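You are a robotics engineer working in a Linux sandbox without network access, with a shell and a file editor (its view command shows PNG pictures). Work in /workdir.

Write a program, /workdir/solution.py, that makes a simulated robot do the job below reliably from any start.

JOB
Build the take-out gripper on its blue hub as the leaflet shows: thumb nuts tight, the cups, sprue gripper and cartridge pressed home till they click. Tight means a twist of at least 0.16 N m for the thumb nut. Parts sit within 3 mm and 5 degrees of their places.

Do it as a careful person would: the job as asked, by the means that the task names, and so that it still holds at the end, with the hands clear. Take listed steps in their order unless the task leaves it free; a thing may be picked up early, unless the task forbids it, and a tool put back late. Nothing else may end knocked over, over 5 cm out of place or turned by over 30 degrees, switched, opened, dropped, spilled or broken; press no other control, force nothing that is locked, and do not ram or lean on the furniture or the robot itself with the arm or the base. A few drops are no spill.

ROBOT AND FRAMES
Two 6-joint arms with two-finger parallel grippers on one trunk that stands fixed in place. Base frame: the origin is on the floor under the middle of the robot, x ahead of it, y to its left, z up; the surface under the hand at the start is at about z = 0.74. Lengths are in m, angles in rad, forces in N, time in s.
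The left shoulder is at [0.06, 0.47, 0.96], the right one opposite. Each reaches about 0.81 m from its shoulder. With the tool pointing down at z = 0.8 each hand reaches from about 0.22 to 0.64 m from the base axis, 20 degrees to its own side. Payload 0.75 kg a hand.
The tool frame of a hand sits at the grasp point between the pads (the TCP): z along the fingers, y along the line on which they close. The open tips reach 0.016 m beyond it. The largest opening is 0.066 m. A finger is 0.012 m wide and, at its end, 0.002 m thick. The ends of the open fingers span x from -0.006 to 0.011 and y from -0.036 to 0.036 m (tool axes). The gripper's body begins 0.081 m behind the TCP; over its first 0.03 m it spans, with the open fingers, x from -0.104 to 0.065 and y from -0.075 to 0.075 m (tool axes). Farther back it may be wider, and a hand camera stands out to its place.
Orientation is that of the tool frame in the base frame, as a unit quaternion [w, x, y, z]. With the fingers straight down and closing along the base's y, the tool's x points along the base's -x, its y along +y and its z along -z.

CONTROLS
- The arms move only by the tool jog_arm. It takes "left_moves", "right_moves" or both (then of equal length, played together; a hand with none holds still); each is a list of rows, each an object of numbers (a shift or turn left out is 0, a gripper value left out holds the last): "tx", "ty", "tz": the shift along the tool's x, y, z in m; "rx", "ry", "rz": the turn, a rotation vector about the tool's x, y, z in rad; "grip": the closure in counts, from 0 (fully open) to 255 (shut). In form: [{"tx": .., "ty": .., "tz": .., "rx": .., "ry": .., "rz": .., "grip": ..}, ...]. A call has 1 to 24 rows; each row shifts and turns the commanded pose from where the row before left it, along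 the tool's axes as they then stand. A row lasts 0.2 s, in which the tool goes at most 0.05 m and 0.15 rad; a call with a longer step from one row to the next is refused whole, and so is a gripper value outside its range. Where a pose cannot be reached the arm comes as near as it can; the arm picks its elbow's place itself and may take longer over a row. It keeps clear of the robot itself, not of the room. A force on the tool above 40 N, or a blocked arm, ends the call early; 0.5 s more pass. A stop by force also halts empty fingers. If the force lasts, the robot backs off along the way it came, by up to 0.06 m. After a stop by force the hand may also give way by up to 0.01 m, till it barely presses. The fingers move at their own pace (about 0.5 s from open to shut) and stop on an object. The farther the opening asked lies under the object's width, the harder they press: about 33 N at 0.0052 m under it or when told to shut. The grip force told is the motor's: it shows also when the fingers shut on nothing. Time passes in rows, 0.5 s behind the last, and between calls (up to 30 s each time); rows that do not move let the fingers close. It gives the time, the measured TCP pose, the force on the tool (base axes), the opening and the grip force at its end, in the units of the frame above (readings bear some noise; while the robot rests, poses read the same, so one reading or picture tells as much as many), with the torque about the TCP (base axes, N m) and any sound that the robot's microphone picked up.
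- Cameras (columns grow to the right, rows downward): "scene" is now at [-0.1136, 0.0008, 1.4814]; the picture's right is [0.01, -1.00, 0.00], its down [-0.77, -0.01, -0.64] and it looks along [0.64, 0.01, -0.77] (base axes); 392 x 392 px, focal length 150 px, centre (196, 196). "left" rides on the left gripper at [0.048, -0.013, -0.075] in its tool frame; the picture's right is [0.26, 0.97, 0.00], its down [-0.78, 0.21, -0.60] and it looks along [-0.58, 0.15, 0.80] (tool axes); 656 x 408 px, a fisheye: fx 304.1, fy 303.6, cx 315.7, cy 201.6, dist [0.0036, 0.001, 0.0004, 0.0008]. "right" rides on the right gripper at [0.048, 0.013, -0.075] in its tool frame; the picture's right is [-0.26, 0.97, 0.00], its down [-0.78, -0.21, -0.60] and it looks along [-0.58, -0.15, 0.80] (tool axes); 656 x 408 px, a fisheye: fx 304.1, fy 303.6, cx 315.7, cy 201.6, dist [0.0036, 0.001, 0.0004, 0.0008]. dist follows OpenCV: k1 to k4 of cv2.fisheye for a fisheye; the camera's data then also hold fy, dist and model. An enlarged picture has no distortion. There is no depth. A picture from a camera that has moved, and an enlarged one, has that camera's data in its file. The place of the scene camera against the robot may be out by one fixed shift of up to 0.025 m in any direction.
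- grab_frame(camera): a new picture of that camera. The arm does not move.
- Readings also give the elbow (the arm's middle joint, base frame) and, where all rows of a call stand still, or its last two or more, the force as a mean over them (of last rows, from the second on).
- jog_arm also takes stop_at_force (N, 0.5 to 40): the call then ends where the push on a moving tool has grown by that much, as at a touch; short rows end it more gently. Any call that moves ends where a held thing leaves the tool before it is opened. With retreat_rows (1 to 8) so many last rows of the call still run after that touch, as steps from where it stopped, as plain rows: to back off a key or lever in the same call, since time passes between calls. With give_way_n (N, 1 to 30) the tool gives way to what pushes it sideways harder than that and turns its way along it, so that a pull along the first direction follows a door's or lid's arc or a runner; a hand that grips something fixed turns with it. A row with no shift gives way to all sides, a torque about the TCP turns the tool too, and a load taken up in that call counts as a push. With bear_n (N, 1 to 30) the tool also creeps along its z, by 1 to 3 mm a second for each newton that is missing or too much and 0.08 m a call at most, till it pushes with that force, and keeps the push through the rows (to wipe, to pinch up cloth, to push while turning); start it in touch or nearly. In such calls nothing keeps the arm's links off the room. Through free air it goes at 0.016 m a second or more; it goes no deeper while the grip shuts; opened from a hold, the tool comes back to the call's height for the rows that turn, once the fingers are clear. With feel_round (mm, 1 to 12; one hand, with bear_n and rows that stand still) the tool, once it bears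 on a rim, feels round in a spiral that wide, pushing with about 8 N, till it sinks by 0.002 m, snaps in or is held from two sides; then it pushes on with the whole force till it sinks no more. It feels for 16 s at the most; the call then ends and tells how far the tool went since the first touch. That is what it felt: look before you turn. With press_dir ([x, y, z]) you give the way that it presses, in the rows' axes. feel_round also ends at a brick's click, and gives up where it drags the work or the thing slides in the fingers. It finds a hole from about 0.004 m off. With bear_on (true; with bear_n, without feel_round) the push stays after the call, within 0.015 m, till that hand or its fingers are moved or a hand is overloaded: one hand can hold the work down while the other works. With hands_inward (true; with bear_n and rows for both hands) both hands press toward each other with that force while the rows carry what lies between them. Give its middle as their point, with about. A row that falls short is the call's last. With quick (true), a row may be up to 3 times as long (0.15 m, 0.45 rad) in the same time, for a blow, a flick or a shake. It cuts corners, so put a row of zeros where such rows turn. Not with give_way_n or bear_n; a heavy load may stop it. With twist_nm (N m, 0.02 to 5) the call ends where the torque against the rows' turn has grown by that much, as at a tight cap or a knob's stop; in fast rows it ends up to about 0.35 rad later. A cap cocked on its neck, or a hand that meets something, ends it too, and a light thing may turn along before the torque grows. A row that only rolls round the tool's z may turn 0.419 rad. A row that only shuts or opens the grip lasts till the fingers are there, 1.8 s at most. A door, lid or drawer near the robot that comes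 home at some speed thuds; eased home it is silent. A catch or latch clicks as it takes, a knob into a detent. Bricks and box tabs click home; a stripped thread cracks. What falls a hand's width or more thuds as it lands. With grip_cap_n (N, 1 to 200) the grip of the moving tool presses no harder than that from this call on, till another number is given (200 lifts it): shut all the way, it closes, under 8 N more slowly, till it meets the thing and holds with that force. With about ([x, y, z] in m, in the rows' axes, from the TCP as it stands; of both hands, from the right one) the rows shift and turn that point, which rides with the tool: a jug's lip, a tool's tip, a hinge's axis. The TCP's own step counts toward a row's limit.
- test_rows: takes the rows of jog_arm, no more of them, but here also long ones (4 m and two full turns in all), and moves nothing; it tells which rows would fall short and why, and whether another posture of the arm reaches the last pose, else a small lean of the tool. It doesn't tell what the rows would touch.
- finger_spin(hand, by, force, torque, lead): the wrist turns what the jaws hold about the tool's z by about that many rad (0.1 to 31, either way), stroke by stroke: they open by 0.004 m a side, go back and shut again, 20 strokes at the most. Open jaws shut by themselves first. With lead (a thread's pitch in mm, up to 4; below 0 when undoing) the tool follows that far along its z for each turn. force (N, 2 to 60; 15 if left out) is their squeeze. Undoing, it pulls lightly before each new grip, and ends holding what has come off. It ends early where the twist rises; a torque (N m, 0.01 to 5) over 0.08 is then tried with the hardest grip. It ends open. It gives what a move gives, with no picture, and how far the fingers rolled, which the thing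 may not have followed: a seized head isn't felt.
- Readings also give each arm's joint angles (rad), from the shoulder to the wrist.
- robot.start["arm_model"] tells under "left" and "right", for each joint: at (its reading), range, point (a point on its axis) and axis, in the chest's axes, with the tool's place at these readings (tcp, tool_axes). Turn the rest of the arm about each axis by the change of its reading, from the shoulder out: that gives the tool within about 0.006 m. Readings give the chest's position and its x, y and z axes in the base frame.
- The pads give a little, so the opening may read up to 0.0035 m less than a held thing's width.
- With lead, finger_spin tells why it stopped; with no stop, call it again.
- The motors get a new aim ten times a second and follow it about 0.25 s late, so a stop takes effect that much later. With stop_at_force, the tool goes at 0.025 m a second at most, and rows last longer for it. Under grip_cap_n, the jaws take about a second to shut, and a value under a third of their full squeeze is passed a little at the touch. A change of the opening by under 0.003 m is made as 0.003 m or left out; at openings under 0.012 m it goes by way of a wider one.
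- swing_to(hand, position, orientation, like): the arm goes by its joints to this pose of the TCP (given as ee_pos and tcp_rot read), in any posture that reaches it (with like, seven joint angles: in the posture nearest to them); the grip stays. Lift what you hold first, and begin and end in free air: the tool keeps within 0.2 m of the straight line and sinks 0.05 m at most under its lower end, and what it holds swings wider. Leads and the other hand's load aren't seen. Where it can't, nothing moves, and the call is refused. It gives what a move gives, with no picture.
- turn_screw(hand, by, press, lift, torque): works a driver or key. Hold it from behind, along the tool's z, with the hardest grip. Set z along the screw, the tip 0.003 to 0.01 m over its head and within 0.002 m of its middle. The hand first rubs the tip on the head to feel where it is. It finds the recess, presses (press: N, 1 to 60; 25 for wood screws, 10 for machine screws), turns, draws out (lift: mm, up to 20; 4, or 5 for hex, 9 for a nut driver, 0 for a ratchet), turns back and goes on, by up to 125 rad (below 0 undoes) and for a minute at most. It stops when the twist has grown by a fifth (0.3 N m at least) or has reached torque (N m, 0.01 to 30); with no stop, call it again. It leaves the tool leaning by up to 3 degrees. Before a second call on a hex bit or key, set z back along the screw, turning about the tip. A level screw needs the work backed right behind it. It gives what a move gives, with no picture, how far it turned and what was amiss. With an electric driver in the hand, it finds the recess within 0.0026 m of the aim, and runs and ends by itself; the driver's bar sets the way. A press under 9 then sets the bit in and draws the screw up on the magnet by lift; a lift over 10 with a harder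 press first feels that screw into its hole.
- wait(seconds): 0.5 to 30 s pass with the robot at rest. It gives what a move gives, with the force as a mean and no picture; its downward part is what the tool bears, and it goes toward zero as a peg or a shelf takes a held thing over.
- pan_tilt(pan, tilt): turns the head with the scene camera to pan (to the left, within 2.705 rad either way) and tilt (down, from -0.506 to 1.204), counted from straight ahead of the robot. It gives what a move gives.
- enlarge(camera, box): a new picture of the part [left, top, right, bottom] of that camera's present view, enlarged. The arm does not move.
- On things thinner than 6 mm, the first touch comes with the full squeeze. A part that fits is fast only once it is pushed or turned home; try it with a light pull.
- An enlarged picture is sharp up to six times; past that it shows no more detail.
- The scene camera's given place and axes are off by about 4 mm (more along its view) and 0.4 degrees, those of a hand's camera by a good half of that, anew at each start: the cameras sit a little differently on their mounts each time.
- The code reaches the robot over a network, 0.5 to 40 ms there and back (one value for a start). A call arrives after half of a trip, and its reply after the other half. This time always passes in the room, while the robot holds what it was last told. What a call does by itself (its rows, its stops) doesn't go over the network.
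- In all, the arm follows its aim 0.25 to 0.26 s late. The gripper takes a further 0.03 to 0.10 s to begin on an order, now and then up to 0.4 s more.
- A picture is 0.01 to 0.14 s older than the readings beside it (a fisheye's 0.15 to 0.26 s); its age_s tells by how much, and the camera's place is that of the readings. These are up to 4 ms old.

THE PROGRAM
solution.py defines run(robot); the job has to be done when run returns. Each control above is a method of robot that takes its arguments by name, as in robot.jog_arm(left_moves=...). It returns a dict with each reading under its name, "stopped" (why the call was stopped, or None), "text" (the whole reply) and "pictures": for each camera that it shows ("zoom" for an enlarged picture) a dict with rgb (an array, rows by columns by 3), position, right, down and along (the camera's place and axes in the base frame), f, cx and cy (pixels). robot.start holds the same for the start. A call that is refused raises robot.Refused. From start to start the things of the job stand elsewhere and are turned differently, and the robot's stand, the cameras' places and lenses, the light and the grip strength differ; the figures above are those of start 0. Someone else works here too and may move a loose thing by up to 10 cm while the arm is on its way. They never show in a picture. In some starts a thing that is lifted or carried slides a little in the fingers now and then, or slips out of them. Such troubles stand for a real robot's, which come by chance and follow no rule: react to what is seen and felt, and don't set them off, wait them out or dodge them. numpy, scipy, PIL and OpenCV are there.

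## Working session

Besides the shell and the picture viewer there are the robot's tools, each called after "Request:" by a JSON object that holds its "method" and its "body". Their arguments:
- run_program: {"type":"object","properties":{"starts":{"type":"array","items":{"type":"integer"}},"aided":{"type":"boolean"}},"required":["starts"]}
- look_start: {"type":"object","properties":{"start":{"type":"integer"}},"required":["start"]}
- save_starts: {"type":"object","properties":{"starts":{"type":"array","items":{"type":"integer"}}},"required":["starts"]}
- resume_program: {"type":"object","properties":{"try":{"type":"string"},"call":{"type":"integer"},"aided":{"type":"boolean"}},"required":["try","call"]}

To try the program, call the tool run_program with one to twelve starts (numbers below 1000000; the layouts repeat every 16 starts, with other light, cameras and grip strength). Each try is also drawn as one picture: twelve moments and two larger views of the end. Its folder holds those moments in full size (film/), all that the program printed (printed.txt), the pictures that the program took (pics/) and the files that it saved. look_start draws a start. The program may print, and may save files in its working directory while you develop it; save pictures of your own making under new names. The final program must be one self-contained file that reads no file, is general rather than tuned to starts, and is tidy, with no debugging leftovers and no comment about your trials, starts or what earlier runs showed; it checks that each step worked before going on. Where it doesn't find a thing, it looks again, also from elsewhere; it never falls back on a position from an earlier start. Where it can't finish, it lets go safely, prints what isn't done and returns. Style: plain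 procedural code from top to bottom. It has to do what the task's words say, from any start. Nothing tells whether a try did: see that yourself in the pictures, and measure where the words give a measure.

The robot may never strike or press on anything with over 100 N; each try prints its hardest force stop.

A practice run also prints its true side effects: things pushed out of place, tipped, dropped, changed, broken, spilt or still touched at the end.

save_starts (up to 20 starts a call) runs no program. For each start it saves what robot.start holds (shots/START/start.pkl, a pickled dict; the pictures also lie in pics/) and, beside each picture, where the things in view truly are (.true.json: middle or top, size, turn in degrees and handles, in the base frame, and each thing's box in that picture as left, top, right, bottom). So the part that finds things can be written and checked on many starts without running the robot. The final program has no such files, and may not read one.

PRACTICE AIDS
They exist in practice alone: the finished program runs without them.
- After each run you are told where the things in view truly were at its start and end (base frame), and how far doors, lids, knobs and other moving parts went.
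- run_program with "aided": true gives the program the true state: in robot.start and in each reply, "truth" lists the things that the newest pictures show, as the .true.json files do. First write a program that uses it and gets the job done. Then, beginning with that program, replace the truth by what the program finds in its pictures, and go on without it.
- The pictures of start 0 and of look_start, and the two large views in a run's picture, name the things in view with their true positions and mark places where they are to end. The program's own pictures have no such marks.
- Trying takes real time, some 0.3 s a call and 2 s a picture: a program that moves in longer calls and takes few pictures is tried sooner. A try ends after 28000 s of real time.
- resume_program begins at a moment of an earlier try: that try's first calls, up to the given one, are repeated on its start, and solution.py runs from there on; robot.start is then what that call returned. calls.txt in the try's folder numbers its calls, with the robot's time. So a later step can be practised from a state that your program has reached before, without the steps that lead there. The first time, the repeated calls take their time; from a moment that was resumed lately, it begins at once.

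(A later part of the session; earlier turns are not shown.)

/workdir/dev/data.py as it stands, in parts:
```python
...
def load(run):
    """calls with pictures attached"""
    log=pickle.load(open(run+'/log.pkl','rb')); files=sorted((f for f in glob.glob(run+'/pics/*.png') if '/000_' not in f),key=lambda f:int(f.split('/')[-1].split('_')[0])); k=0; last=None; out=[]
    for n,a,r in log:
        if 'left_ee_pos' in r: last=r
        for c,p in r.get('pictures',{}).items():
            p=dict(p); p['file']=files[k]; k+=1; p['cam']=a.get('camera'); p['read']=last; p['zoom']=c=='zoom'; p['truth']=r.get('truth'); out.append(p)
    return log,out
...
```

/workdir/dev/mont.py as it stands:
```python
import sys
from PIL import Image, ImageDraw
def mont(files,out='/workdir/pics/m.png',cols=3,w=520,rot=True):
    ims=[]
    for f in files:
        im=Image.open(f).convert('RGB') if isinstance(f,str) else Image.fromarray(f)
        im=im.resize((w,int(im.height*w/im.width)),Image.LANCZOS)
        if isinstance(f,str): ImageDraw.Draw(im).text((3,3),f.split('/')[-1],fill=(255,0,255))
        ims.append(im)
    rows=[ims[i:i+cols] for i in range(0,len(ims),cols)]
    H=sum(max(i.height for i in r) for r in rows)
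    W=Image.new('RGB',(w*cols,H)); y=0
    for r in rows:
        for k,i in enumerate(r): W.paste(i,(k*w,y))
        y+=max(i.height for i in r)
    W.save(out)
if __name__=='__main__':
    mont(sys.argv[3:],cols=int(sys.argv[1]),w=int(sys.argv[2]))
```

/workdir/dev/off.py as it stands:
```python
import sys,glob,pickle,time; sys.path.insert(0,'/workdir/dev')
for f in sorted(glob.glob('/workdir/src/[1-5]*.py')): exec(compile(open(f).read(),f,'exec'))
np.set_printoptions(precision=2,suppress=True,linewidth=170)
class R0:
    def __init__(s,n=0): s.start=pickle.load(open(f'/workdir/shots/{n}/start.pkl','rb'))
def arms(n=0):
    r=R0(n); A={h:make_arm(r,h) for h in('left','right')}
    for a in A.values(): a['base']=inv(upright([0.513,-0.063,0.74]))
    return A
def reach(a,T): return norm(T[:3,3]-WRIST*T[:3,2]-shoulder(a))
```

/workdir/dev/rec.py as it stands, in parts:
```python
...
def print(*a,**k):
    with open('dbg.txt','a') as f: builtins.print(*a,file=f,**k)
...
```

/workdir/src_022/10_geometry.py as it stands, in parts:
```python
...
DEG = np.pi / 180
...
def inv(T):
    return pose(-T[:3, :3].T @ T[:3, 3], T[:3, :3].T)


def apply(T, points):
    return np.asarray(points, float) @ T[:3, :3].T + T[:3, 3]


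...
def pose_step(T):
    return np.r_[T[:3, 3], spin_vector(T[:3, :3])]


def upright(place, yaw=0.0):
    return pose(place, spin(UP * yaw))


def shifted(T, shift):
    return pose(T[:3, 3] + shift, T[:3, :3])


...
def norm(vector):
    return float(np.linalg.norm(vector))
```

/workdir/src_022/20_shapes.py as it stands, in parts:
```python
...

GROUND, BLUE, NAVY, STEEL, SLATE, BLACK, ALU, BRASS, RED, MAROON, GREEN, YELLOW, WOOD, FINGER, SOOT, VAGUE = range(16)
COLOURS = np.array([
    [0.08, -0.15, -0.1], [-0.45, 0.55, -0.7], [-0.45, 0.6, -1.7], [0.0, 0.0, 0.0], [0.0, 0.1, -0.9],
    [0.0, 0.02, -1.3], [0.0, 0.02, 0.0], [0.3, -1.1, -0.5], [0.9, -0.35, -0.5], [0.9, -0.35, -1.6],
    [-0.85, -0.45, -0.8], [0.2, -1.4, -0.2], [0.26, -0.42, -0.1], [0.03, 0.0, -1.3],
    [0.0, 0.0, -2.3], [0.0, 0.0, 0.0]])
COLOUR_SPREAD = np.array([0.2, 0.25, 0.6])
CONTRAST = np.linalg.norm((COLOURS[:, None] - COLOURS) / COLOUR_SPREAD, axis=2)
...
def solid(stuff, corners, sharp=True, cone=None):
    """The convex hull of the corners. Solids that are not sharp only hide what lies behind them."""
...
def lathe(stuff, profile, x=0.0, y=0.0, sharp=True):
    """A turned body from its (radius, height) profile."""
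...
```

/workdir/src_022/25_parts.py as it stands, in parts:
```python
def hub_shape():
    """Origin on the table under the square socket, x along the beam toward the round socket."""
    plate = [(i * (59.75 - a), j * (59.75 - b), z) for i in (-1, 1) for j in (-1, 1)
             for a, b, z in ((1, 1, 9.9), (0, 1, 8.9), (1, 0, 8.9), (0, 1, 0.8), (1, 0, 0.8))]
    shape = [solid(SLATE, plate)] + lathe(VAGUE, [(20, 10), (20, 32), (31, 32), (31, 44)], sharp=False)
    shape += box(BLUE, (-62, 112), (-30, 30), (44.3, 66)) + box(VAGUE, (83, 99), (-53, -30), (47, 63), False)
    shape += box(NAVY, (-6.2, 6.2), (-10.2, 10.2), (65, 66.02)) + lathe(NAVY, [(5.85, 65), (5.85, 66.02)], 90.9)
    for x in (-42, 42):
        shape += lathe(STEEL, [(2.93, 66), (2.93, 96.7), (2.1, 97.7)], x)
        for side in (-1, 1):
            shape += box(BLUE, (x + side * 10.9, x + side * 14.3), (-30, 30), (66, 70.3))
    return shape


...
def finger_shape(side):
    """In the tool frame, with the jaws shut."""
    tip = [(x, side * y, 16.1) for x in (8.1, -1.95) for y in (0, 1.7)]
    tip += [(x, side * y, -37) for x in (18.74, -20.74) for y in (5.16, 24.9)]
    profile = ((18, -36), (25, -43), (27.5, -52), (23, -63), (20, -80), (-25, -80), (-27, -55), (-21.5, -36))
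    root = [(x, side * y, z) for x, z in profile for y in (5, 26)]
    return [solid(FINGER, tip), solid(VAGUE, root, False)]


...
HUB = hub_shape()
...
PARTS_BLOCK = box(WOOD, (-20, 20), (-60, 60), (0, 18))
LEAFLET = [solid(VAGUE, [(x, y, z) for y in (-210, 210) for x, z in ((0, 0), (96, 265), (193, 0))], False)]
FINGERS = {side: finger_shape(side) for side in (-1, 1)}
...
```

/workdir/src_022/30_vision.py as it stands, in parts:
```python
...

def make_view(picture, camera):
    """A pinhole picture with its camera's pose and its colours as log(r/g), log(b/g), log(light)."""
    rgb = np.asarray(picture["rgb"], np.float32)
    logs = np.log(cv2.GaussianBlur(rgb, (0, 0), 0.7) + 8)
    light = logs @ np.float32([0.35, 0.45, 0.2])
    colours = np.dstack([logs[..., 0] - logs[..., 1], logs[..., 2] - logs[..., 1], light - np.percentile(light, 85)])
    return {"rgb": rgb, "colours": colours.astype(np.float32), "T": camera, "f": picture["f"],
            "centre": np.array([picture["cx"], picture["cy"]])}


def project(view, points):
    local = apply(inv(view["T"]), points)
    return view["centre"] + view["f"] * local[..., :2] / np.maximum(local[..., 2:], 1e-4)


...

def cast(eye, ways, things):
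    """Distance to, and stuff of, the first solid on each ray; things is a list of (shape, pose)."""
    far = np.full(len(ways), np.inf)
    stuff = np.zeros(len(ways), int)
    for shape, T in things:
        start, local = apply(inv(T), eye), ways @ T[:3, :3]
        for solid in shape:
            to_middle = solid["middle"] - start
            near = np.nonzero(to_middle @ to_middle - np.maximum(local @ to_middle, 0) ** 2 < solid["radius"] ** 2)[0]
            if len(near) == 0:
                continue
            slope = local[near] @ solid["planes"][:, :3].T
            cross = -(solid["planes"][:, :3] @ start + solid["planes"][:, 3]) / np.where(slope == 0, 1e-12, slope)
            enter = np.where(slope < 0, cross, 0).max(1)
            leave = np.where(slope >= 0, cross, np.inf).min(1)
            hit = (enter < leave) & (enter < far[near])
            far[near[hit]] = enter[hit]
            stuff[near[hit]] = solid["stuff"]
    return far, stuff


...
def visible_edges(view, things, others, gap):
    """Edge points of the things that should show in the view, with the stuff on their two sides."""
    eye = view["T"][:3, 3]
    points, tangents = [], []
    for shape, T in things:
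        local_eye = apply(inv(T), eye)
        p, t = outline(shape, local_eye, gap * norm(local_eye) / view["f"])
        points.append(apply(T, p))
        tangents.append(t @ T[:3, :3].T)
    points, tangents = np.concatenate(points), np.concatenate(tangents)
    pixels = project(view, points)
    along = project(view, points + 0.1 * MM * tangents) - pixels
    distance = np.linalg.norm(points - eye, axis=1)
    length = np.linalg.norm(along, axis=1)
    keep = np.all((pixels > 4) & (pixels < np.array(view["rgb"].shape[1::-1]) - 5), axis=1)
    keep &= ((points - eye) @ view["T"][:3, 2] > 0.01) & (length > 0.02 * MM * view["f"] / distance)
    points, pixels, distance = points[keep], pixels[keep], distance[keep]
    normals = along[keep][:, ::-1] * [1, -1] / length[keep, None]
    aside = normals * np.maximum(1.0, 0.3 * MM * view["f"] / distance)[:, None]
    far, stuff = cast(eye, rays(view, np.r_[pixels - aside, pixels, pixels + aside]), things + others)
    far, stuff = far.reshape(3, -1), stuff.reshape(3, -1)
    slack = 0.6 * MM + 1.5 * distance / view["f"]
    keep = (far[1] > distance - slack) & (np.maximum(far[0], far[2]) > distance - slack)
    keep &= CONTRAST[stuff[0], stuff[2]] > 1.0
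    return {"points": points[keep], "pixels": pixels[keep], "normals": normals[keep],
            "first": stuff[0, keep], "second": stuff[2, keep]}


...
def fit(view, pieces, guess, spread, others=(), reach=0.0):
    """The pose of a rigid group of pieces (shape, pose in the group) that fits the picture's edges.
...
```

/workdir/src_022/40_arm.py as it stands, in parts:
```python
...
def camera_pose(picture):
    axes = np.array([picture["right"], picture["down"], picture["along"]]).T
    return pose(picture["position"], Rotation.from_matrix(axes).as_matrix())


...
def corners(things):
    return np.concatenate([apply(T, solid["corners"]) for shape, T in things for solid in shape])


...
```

View /workdir/pics/m.png

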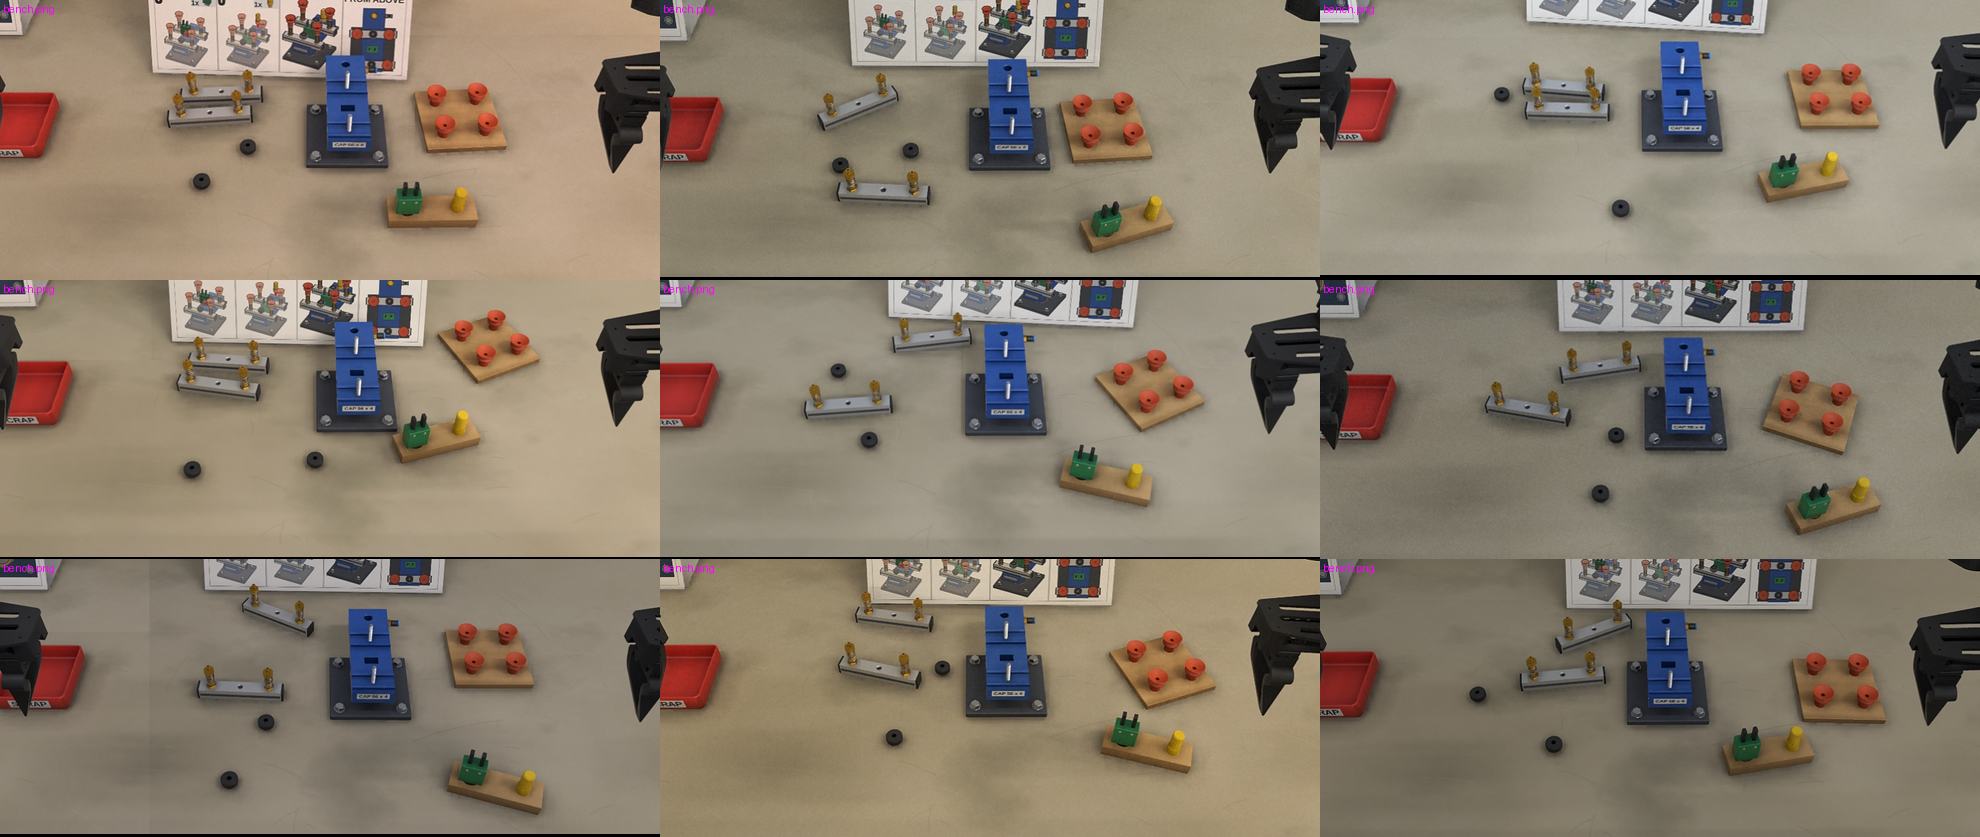

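```bash
cd /workdir; cat > dev/bench.py <<'EOF'
exec(open('/workdir/dev/off.py').read())
from mont import mont
def bench(n):
    f=glob.glob('/workdir/runs/02[34]_start%d/bench.pkl'%(16+n))[0]; v,tr=pickle.load(open(f,'rb'))
    return {'rgb':v['rgb'],'f':v['f'],'cx':v['centre'][0],'cy':v['centre'][1]},v['T'],tr
EOF
cat > dev/t22.py <<'EOF'
exec(open('/workdir/dev/bench.py').read())
ims=[]
PAL=np.array([[200,190,160],[0,80,255],[0,0,120],[220,220,220],[90,90,120],[0,0,0],[255,255,255],[200,150,0],[255,0,0],[120,0,0],[0,200,0],[255,255,0],[255,150,80],[0,0,0],[0,0,0],[255,0,255]],np.uint8)
for n in range(16):
    p,T,tr=bench(n); v=make_view(p,T); c=v['colours']; m=np.median(c.reshape(-1,3),0)
    r=R0(n).start['pictures']; hm=[np.median(make_view(r[h],np.eye(4))['colours'][100:300,200:450].reshape(-1,3),0) for h in('left','right')]
    print(n,m,hm,c.shape)
    c=c-m+COLOURS[GROUND]
    lab=np.argmin((((c[:,:,None]-COLOURS[:VAGUE])/COLOUR_SPREAD)**2).sum(-1),-1)
    if n in(0,3,6,7,8,13): cv2.imwrite('/tmp/l%d.png'%n,PAL[lab][...,::-1]); ims.append('/tmp/l%d.png'%n)
import os; os.system('python3 dev/mont.py 2 950 '+' '.join(ims))
EOF
python3 dev/t22.py
```

```text
0 [ 0.13 -0.17 -0.11] [array([ 0.07, -0.15, -0.11], dtype=float32), array([ 0.1 , -0.16, -0.07], dtype=float32)] (440, 1037, 3)
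1 [ 0.06 -0.15 -0.15] [array([-0.02, -0.04, -0.12], dtype=float32), array([ 0.08, -0.11, -0.09], dtype=float32)] (482, 1145, 3)
2 [ 0.03 -0.09 -0.06] [array([ 0.05, -0.05, -0.07], dtype=float32), array([ 0.04, -0.07, -0.09], dtype=float32)] (446, 1067, 3)
3 [ 0.09 -0.17 -0.13] [array([ 0.07, -0.11, -0.09], dtype=float32), array([ 0.08, -0.1 , -0.1 ], dtype=float32)] (542, 1290, 3)
4 [ 0.04 -0.11 -0.07] [array([ 0.08, -0.16, -0.14], dtype=float32), array([ 0.07, -0.16, -0.1 ], dtype=float32)] (518, 1230, 3)
5 [ 0.04 -0.11 -0.1 ] [array([ 0.08, -0.12, -0.12], dtype=float32), array([ 0.07, -0.11, -0.1 ], dtype=float32)] (398, 940, 3)
6 [ 0.06 -0.11 -0.08] [array([ 0.04, -0.1 , -0.13], dtype=float32), array([ 0.1 , -0.14, -0.07], dtype=float32)] (524, 1254, 3)
7 [ 0.1  -0.23 -0.09] [array([ 0.05, -0.13, -0.13], dtype=float32), array([ 0.05, -0.11, -0.11], dtype=float32)] (428, 1013, 3)
8 [ 0.06 -0.14 -0.09] [array([ 0.1 , -0.15, -0.08], dtype=float32), array([ 0.05, -0.11, -0.09], dtype=float32)] (452, 1073, 3)
9 [ 0.03 -0.11 -0.1 ] [array([ 0.08, -0.09, -0.08], dtype=float32), array([ 0.1 , -0.11, -0.11], dtype=float32)] (500, 1182, 3)
10 [ 0.15 -0.17 -0.11] [array([ 0.08, -0.16, -0.16], dtype=float32), array([ 0.08, -0.16, -0.09], dtype=float32)] (500, 1188, 3)
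11 [ 0.06 -0.1  -0.14] [array([ 0.08, -0.15, -0.07], dtype=float32), array([ 0.02, -0.11, -0.09], dtype=float32)] (404, 952, 3)
12 [ 0.05 -0.12 -0.09] [array([ 0.06, -0.12, -0.09], dtype=float32), array([ 0.07, -0.14, -0.09], dtype=float32)] (422, 1007, 3)
13 [ 0.02 -0.08 -0.14] [array([ 0.11, -0.17, -0.13], dtype=float32), array([ 0.03, -0.12, -0.1 ], dtype=float32)] (476, 1133, 3)
14 [ 0.11 -0.14 -0.14] [array([ 0.  , -0.08, -0.21], dtype=float32), array([ 0.04, -0.09, -0.13], dtype=float32)] (440, 1037, 3)
15 [ 0.13 -0.19 -0.12] [array([ 0.05, -0.17, -0.08], dtype=float32), array([-0.  , -0.14, -0.67], dtype=float32)] (446, 1055, 3)
```

View /workdir/pics/m.png

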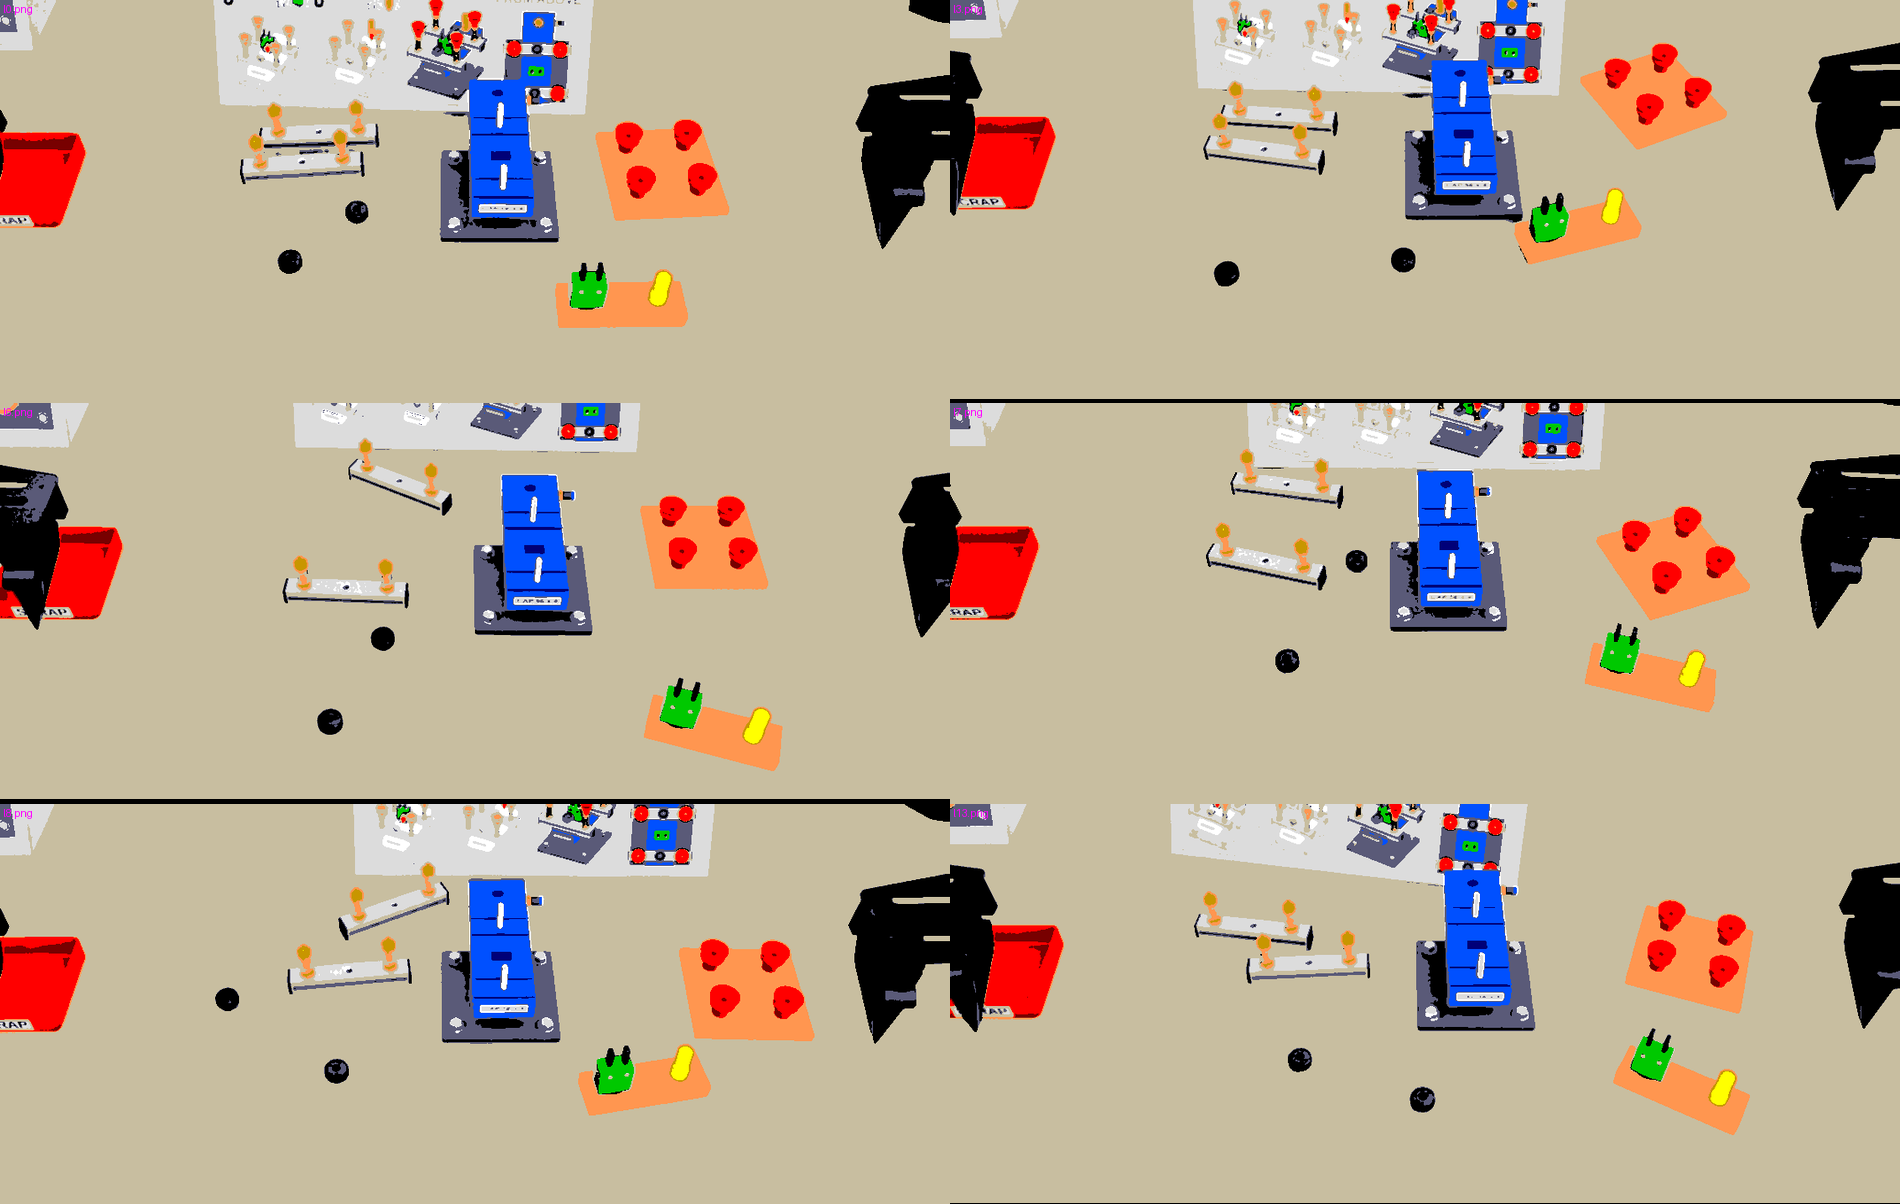

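```bash
cd /workdir; python3 - <<'EOF'
import re
def sub(f,a,b):
    s=open(f).read(); assert s.count(a)==1,(f,a,s.count(a)); open(f,'w').write(s.replace(a,b))
sub('src/20_shapes.py',"GROUND, BLUE, NAVY, STEEL, SLATE, BLACK, ALU, BRASS, RED, MAROON, GREEN, YELLOW, WOOD, FINGER, SOOT, VAGUE = range(16)",
"GROUND, BLUE, ALU, BLACK, BRASS, RED, GREEN, YELLOW, WOOD, NAVY, SLATE, SOOT, PAPER, VAGUE = range(14)")
s=open('src/20_shapes.py').read()
i=s.index('COLOURS = np.array(['); j=s.index('COLOUR_SPREAD =')
s=s[:i]+'''COLOURS = np.array([
    [0.08, -0.15, -0.1], [-0.45, 0.55, -0.7], [0.0, 0.02, 0.0], [0.0, 0.02, -1.3], [0.3, -1.1, -0.5],
    [0.9, -0.35, -0.5], [-0.85, -0.45, -0.8], [0.2, -1.4, -0.2], [0.26, -0.42, -0.1], [-0.45, 0.6, -1.7],
    [0.0, 0.1, -0.9], [0.0, 0.0, -2.3], [0.0, 0.0, 0.45], [0.0, 0.0, 0.0]], np.float32)
'''+s[j:]
s=s.replace("COLOUR_SPREAD = np.array([0.2, 0.25, 0.6])","COLOUR_SPREAD = np.array([0.2, 0.25, 0.6], np.float32)")
open('src/20_shapes.py','w').write(s)
sub('src/25_parts.py','lathe(STEEL,','lathe(ALU,')
sub('src/25_parts.py','solid(FINGER, tip)','solid(BLACK, tip)')
sub('src/25_parts.py',"LEAFLET = [solid(VAGUE, [(x, y, z) for y in (-210, 210) for x, z in ((0, 0), (96, 265), (193, 0))], False)]",
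"LEAFLET = [solid(PAPER, [(x, y, z) for y in (-180, 180) for x, z in ((0, 0), (96, 265), (193, 0))])]")
sub('src/30_vision.py','''def make_view(picture, camera):''','''def make_view(picture, camera, cast=(0, 0, 0)):''')
sub('src/30_vision.py','''"colours": colours.astype(np.float32),''','''"colours": (colours - cast).astype(np.float32),''')
sub('src/30_vision.py','''def project(view, points):''','''def colour_cast(picture):
    """How far a camera's colours are off, going by the bare bench, which is most of what is bright."""
    colours = make_view(picture, None)["colours"]
    return (np.median(colours[colours[..., 2] > -0.5], axis=0) - COLOURS[GROUND]) * [1, 1, 0]


def project(view, points):''')
s=open('src/30_vision.py').read().replace('def cast(eye','def trace(eye').replace('= cast(eye','= trace(eye'); open('src/30_vision.py','w').write(s)
EOF
cat > src/45_scene.py <<'EOF'


# ---------------------------------------------------------------- searching the bench

BENCH = np.array([(x, y, 0.74) for x in (0.26, 0.84) for y in (-0.47, 0.40)])    # where the hands can work, base frame
TILE = 65


def bench_picture(robot):
    """One sharp picture of the bench from the head, pieced together from enlarged ones."""
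    whole = robot.grab_frame(camera="scene")["pictures"]["scene"]
    pixels = project(make_view(whole, camera_pose(whole)), BENCH)
    low, high = pixels.min(0).astype(int), pixels.max(0).astype(int)
    zoom = whole["rgb"].shape[1] / TILE
    centre = (np.array([whole["cx"], whole["cy"]]) - low) * zoom
    size = tuple(int(v) for v in (high - low) * zoom)
    rgb = np.zeros(size[::-1] + (3,), np.uint8)
    lefts, tops = (np.linspace(a - 1, b + 1 - TILE, (b - a) // (TILE - 2) + 1).astype(int).tolist() for a, b in zip(low, high))
    for left in lefts:
        for top in tops:
            tile = robot.enlarge(camera="scene", box=[left, top, left + TILE, top + TILE])["pictures"]["zoom"]
            shift = np.c_[np.eye(2), centre - [tile["cx"], tile["cy"]]]
            cv2.warpAffine(np.asarray(tile["rgb"], np.uint8), shift, size, rgb, borderMode=cv2.BORDER_TRANSPARENT)
    return dict(whole, rgb=rgb, f=tile["f"], cx=centre[0], cy=centre[1])


def nearest_paint(colours):
    return np.argmin([np.sum(((colours - paint) / COLOUR_SPREAD) ** 2, -1) for paint in COLOURS[:WOOD + 1]], axis=0)


def paints_near(view):
    """For each pixel, one bit for each of the plain colours that shows at it or next to it."""
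    if "paints" not in view:
        paint = nearest_paint(view["colours"])
        bits = sum(cv2.dilate((paint == k).astype(np.uint16), np.ones((3, 3))) << k for k in range(WOOD + 1))
        view["paints"] = np.pad(bits, 1)
    return view["paints"]


def agreement(view, edges, shifts):
    """For each shift of the edge points: the share of them that have the right colours on both sides."""
    paints = paints_near(view)
    pixels = project(view, edges["points"] + shifts[:, None])
    first, second = (1 << nearest_paint(COLOURS[edges[side]]) for side in ("first", "second"))
    right = True
    for side, own, other in ((-2.5, first, second), (2.5, second, first)):
        at = np.clip(pixels + side * edges["normals"] + 1.5, 0, np.array(paints.shape[::-1]) - 1).astype(int)
        right = right & (paints[at[..., 1], at[..., 0]] & np.where(own == 1 << GROUND, ~other, own) > 0)
    return right.mean(1)


def likeness(view, shape, T, others):
    """How much of what should show of the shape at that pose does show; little if most of it is hidden."""
    edges, unhidden = (visible_edges(view, [(shape, T)], around, 3) for around in (others, []))
    if len(edges["points"]) < max(10, 0.35 * len(unhidden["points"])):
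        return 0.0
    return agreement(view, edges, np.zeros((1, 3)))[0]


def candidates(view, shape, rests, places, count):
    """The poses, out of the rests shifted to the places, at which the shape fits the view best."""
    middle, rated = places.mean(0), []
    for rest in rests:
        edges = visible_edges(view, [(shape, shifted(rest, middle))], [], 3)
        shifts = places - middle
        for size, keep in ((10, 1500), (120, 60)) if len(edges["points"]) else ():
            pick = np.linspace(0, len(edges["points"]) - 1, size).astype(int)
            scores = agreement(view, {key: value[pick] for key, value in edges.items()}, shifts)
            best = np.argsort(-scores)[:keep]
            shifts = shifts[best]
        rated += [(score, shifted(rest, middle + shift)) for score, shift in zip(scores[best], shifts) if score > 0.35]
    chosen = []
    for _, T in sorted(rated, key=lambda pair: -pair[0]):
        if len(chosen) < count and all(norm(T[:3, 3] - other[:3, 3]) > 0.012 for other in chosen):
            chosen.append(T)
    return chosen


def grid(corners, step):
    low, high = corners.min(0), corners.max(0)
    return np.array([(x, y, low[2]) for x in np.arange(low[0], high[0], step) for y in np.arange(low[1], high[1], step)])


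def all_round(rest, step, span=360, first=0):
    return [upright((0, 0, 0), yaw) @ rest for yaw in np.arange(first, first + span, step) * DEG]
EOF
cat > dev/t23.py <<'EOF'
exec(open('/workdir/dev/bench.py').read())
def drawv(view,things):
    im=(255*(view['rgb']/255)**0.7).astype(np.uint8)
    for k,th in enumerate(things):
        e=visible_edges(view,[th],things[:k]+things[k+1:],4)
        for p in e['pixels']: cv2.circle(im,tuple(int(v) for v in np.round(p*8)),8,(0,255,0),-1,cv2.LINE_AA,3)
    return im
ims=[]
for n in range(16):
    p,T,tr=bench(n); t0=time.time(); v=make_view(p,T,colour_cast(p)); P=grid(BENCH,0.003)
    c=candidates(v,HUB,all_round(np.eye(4),3,60,-30),P,3)
    H,s,C=fit(v,[(HUB,np.eye(4))],c[0],[0.01,0.01,0.012,0.4*DEG,0.4*DEG,3*DEG],reach=0.006)
    H,s,C=fit(v,[(HUB,np.eye(4))],H,[0.01,0.01,0.012,0.4*DEG,0.4*DEG,3*DEG])
    print(n,'hub',pose_step(H)*[1000,1000,1000,57,57,57],'%.2f'%s,[round(likeness(v,HUB,x,[]),2) for x in [H]+c],np.sqrt(np.diag(C))*[1000,1000,1000,57,57,57],'%.1f'%(time.time()-t0))
    v['T']=inv(H)@T; P=grid(apply(inv(H),BENCH)*[1,1,0],0.003)
    c=candidates(v,LEAFLET,all_round(np.eye(4),2,30,-15),P,3); L,s,C=fit(v,[(LEAFLET,np.eye(4))],c[0],[0.01,0.01,0.001,0.1*DEG,0.1*DEG,3*DEG],[(HUB,np.eye(4))],reach=0.01)
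    print('   leaflet',pose_step(L)*[1000,1000,1000,57,57,57],'%.2f'%s,[round(likeness(v,LEAFLET,x,[(HUB,np.eye(4))]),2) for x in [L]+c],'%.1f'%(time.time()-t0))
    if n in(0,3,6,7,8,13): cv2.imwrite('/tmp/l%d.png'%n,drawv(v,[(HUB,np.eye(4)),(LEAFLET,L)])[...,::-1]); ims.append('/tmp/l%d.png'%n)
import os; os.system('python3 dev/mont.py 2 950 '+' '.join(ims))
EOF
python3 dev/t23.py
```

```text
0 hub [505.34 -52.21 747.87   0.22  -0.09  -0.02] 0.96 [np.float64(0.98), np.float64(0.97), np.float64(0.74), np.float64(0.68)] [1.12 0.18 1.22 0.15 0.17 0.11] 1.7
   leaflet [130.31  76.63   0.32  -0.02   0.    -2.09] 0.70 [np.float64(0.8), np.float64(0.81), np.float64(0.79), np.float64(0.6)] 2.8
1 hub [506.07 -52.53 737.5   -0.04   0.37   0.22] 0.97 [np.float64(0.98), np.float64(0.98), np.float64(0.72), np.float64(0.68)] [1.01 0.16 1.1  0.14 0.16 0.1 ] 1.7
   leaflet [165.54  20.18   0.12  -0.01   0.    -0.57] 0.67 [np.float64(0.82), np.float64(0.83), np.float64(0.82), np.float64(0.65)] 2.7
2 hub [527.92 -73.11 751.16   0.3   -0.16  -0.07] 0.96 [np.float64(0.98), np.float64(0.98), np.float64(0.7), np.float64(0.67)] [1.08 0.17 1.12 0.14 0.17 0.11] 1.7
   leaflet [221.4   22.4    0.01  -0.01   0.    -4.36] 0.91 [np.float64(0.91), np.float64(0.91), np.float64(0.91), np.float64(0.85)] 2.7
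3 hub [529.09 -66.35 753.2   -0.41  -0.19   0.01] 0.96 [np.float64(0.98), np.float64(0.95), np.float64(0.65), np.float64(0.67)] [0.88 0.12 0.92 0.12 0.14 0.09] 1.8
   leaflet [130.3   62.13   0.11  -0.02   0.    -2.04] 0.66 [np.float64(0.84), np.float64(0.81), np.float64(0.8), np.float64(0.61)] 2.7
4 hub [521.53 -47.41 754.5    0.19  -0.13   0.2 ] 0.96 [np.float64(0.98), np.float64(0.94), np.float64(0.64), np.float64(0.7)] [0.94 0.14 0.98 0.13 0.14 0.09] 1.9
   leaflet [189.68 -46.36   0.02  -0.01   0.    -3.91] 0.79 [np.float64(0.85), np.float64(0.85), np.float64(0.83), np.float64(0.74)] 3.0
5 hub [501.72 -75.99 747.27   0.06   0.28  -0.35] 0.96 [np.float64(0.98), np.float64(0.98), np.float64(0.65), np.float64(0.7)] [1.13 0.18 1.22 0.15 0.18 0.12] 1.7
   leaflet [200.87  25.34   0.01   0.01   0.     0.79] 0.84 [np.float64(0.87), np.float64(0.88), np.float64(0.86), np.float64(0.74)] 2.8
6 hub [515.68 -87.74 744.96  -0.18   0.25  -0.6 ] 0.93 [np.float64(0.98), np.float64(0.98), np.float64(0.69), np.float64(0.63)] [0.89 0.14 0.94 0.12 0.14 0.09] 1.8
   leaflet [231.65  99.9    0.01   0.01   0.    -0.83] 0.84 [np.float64(0.87), np.float64(0.87), np.float64(0.85), np.float64(0.78)] 2.9
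7 hub [520.24 -51.37 749.14  -0.14  -0.02   0.13] 0.94 [np.float64(0.98), np.float64(0.98), np.float64(0.74), np.float64(0.68)] [1.21 0.18 1.3  0.15 0.19 0.11] 1.7
   leaflet [190.6   49.11   0.03   0.     0.    -0.92] 0.77 [np.float64(0.82), np.float64(0.86), np.float64(0.84), np.float64(0.75)] 2.9
8 hub [508.38 -52.63 749.2    0.01  -0.02   0.41] 0.96 [np.float64(0.98), np.float64(0.98), np.float64(0.76), np.float64(0.68)] [1.07 0.18 1.16 0.15 0.16 0.1 ] 1.8
   leaflet [192.56 -17.26  -0.01   0.01   0.    -0.8 ] 0.80 [np.float64(0.87), np.float64(0.87), np.float64(0.84), np.float64(0.72)] 2.8
9 hub [522.98 -44.02 748.58   0.21  -0.33  -0.  ] 0.97 [np.float64(0.98), np.float64(0.98), np.float64(0.75), np.float64(0.65)] [0.99 0.15 1.06 0.13 0.15 0.09] 1.8
   leaflet [161.12 -19.07   0.02   0.02   0.    -0.51] 0.79 [np.float64(0.82), np.float64(0.83), np.float64(0.82), np.float64(0.67)] 2.8
10 hub [500.64 -63.2  749.7   -0.09  -0.25   0.  ] 0.93 [np.float64(0.98), np.float64(0.98), np.float64(0.65), np.float64(0.7)] [0.87 0.13 0.96 0.12 0.15 0.09] 1.9
   leaflet [217.92  38.87  -0.02   0.01   0.     1.35] 0.87 [np.float64(0.88), np.float64(0.9), np.float64(0.88), np.float64(0.77)] 2.9
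11 hub [496.6  -58.75 751.68  -0.07   0.18  -0.01] 0.94 [np.float64(0.99), np.float64(0.99), np.float64(0.76), np.float64(0.68)] [1.21 0.19 1.31 0.16 0.19 0.11] 1.8
   leaflet [170.8   -2.16   0.25  -0.02   0.    -4.63] 0.76 [np.float64(0.84), np.float64(0.83), np.float64(0.83), np.float64(0.69)] 2.9
12 hub [506.18 -55.14 753.47   0.02  -0.27   0.08] 0.97 [np.float64(0.98), np.float64(0.97), np.float64(0.72), np.float64(0.71)] [1.12 0.18 1.22 0.15 0.18 0.11] 1.8
   leaflet [ 222.01 -108.96   -0.05   -0.03   -0.      4.3 ] 0.86 [np.float64(0.91), np.float64(0.93), np.float64(0.82), np.float64(0.71)] 2.8
13 hub [515.99 -78.71 751.74  -0.05  -0.06  -0.14] 0.93 [np.float64(0.98), np.float64(0.98), np.float64(0.72), np.float64(0.67)] [0.98 0.15 1.04 0.13 0.16 0.11] 2.0
   leaflet [184.24 179.24  -0.04   0.     0.    -9.45] 0.72 [np.float64(0.78), np.float64(0.76), np.float64(0.65), np.float64(0.87)] 3.2
14 hub [530.88 -55.5  749.22   0.32   0.04   0.16] 0.95 [np.float64(0.98), np.float64(0.98), np.float64(0.76), np.float64(0.66)] [1.13 0.15 1.17 0.14 0.18 0.11] 1.7
   leaflet [149.09  91.26   0.24  -0.02   0.    -2.43] 0.80 [np.float64(0.84), np.float64(0.83), np.float64(0.87), np.float64(0.72)] 2.8
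15 hub [519.59 -75.16 753.55   0.01  -0.11  -0.1 ] 0.93 [np.float64(0.98), np.float64(0.98), np.float64(0.73), np.float64(0.67)] [1.04 0.16 1.09 0.14 0.16 0.11] 1.9
   leaflet [191.49 141.1   -0.01   0.01   0.    -2.64] 0.80 [np.float64(0.89), np.float64(0.89), np.float64(0.88), np.float64(0.78)] 2.9
```

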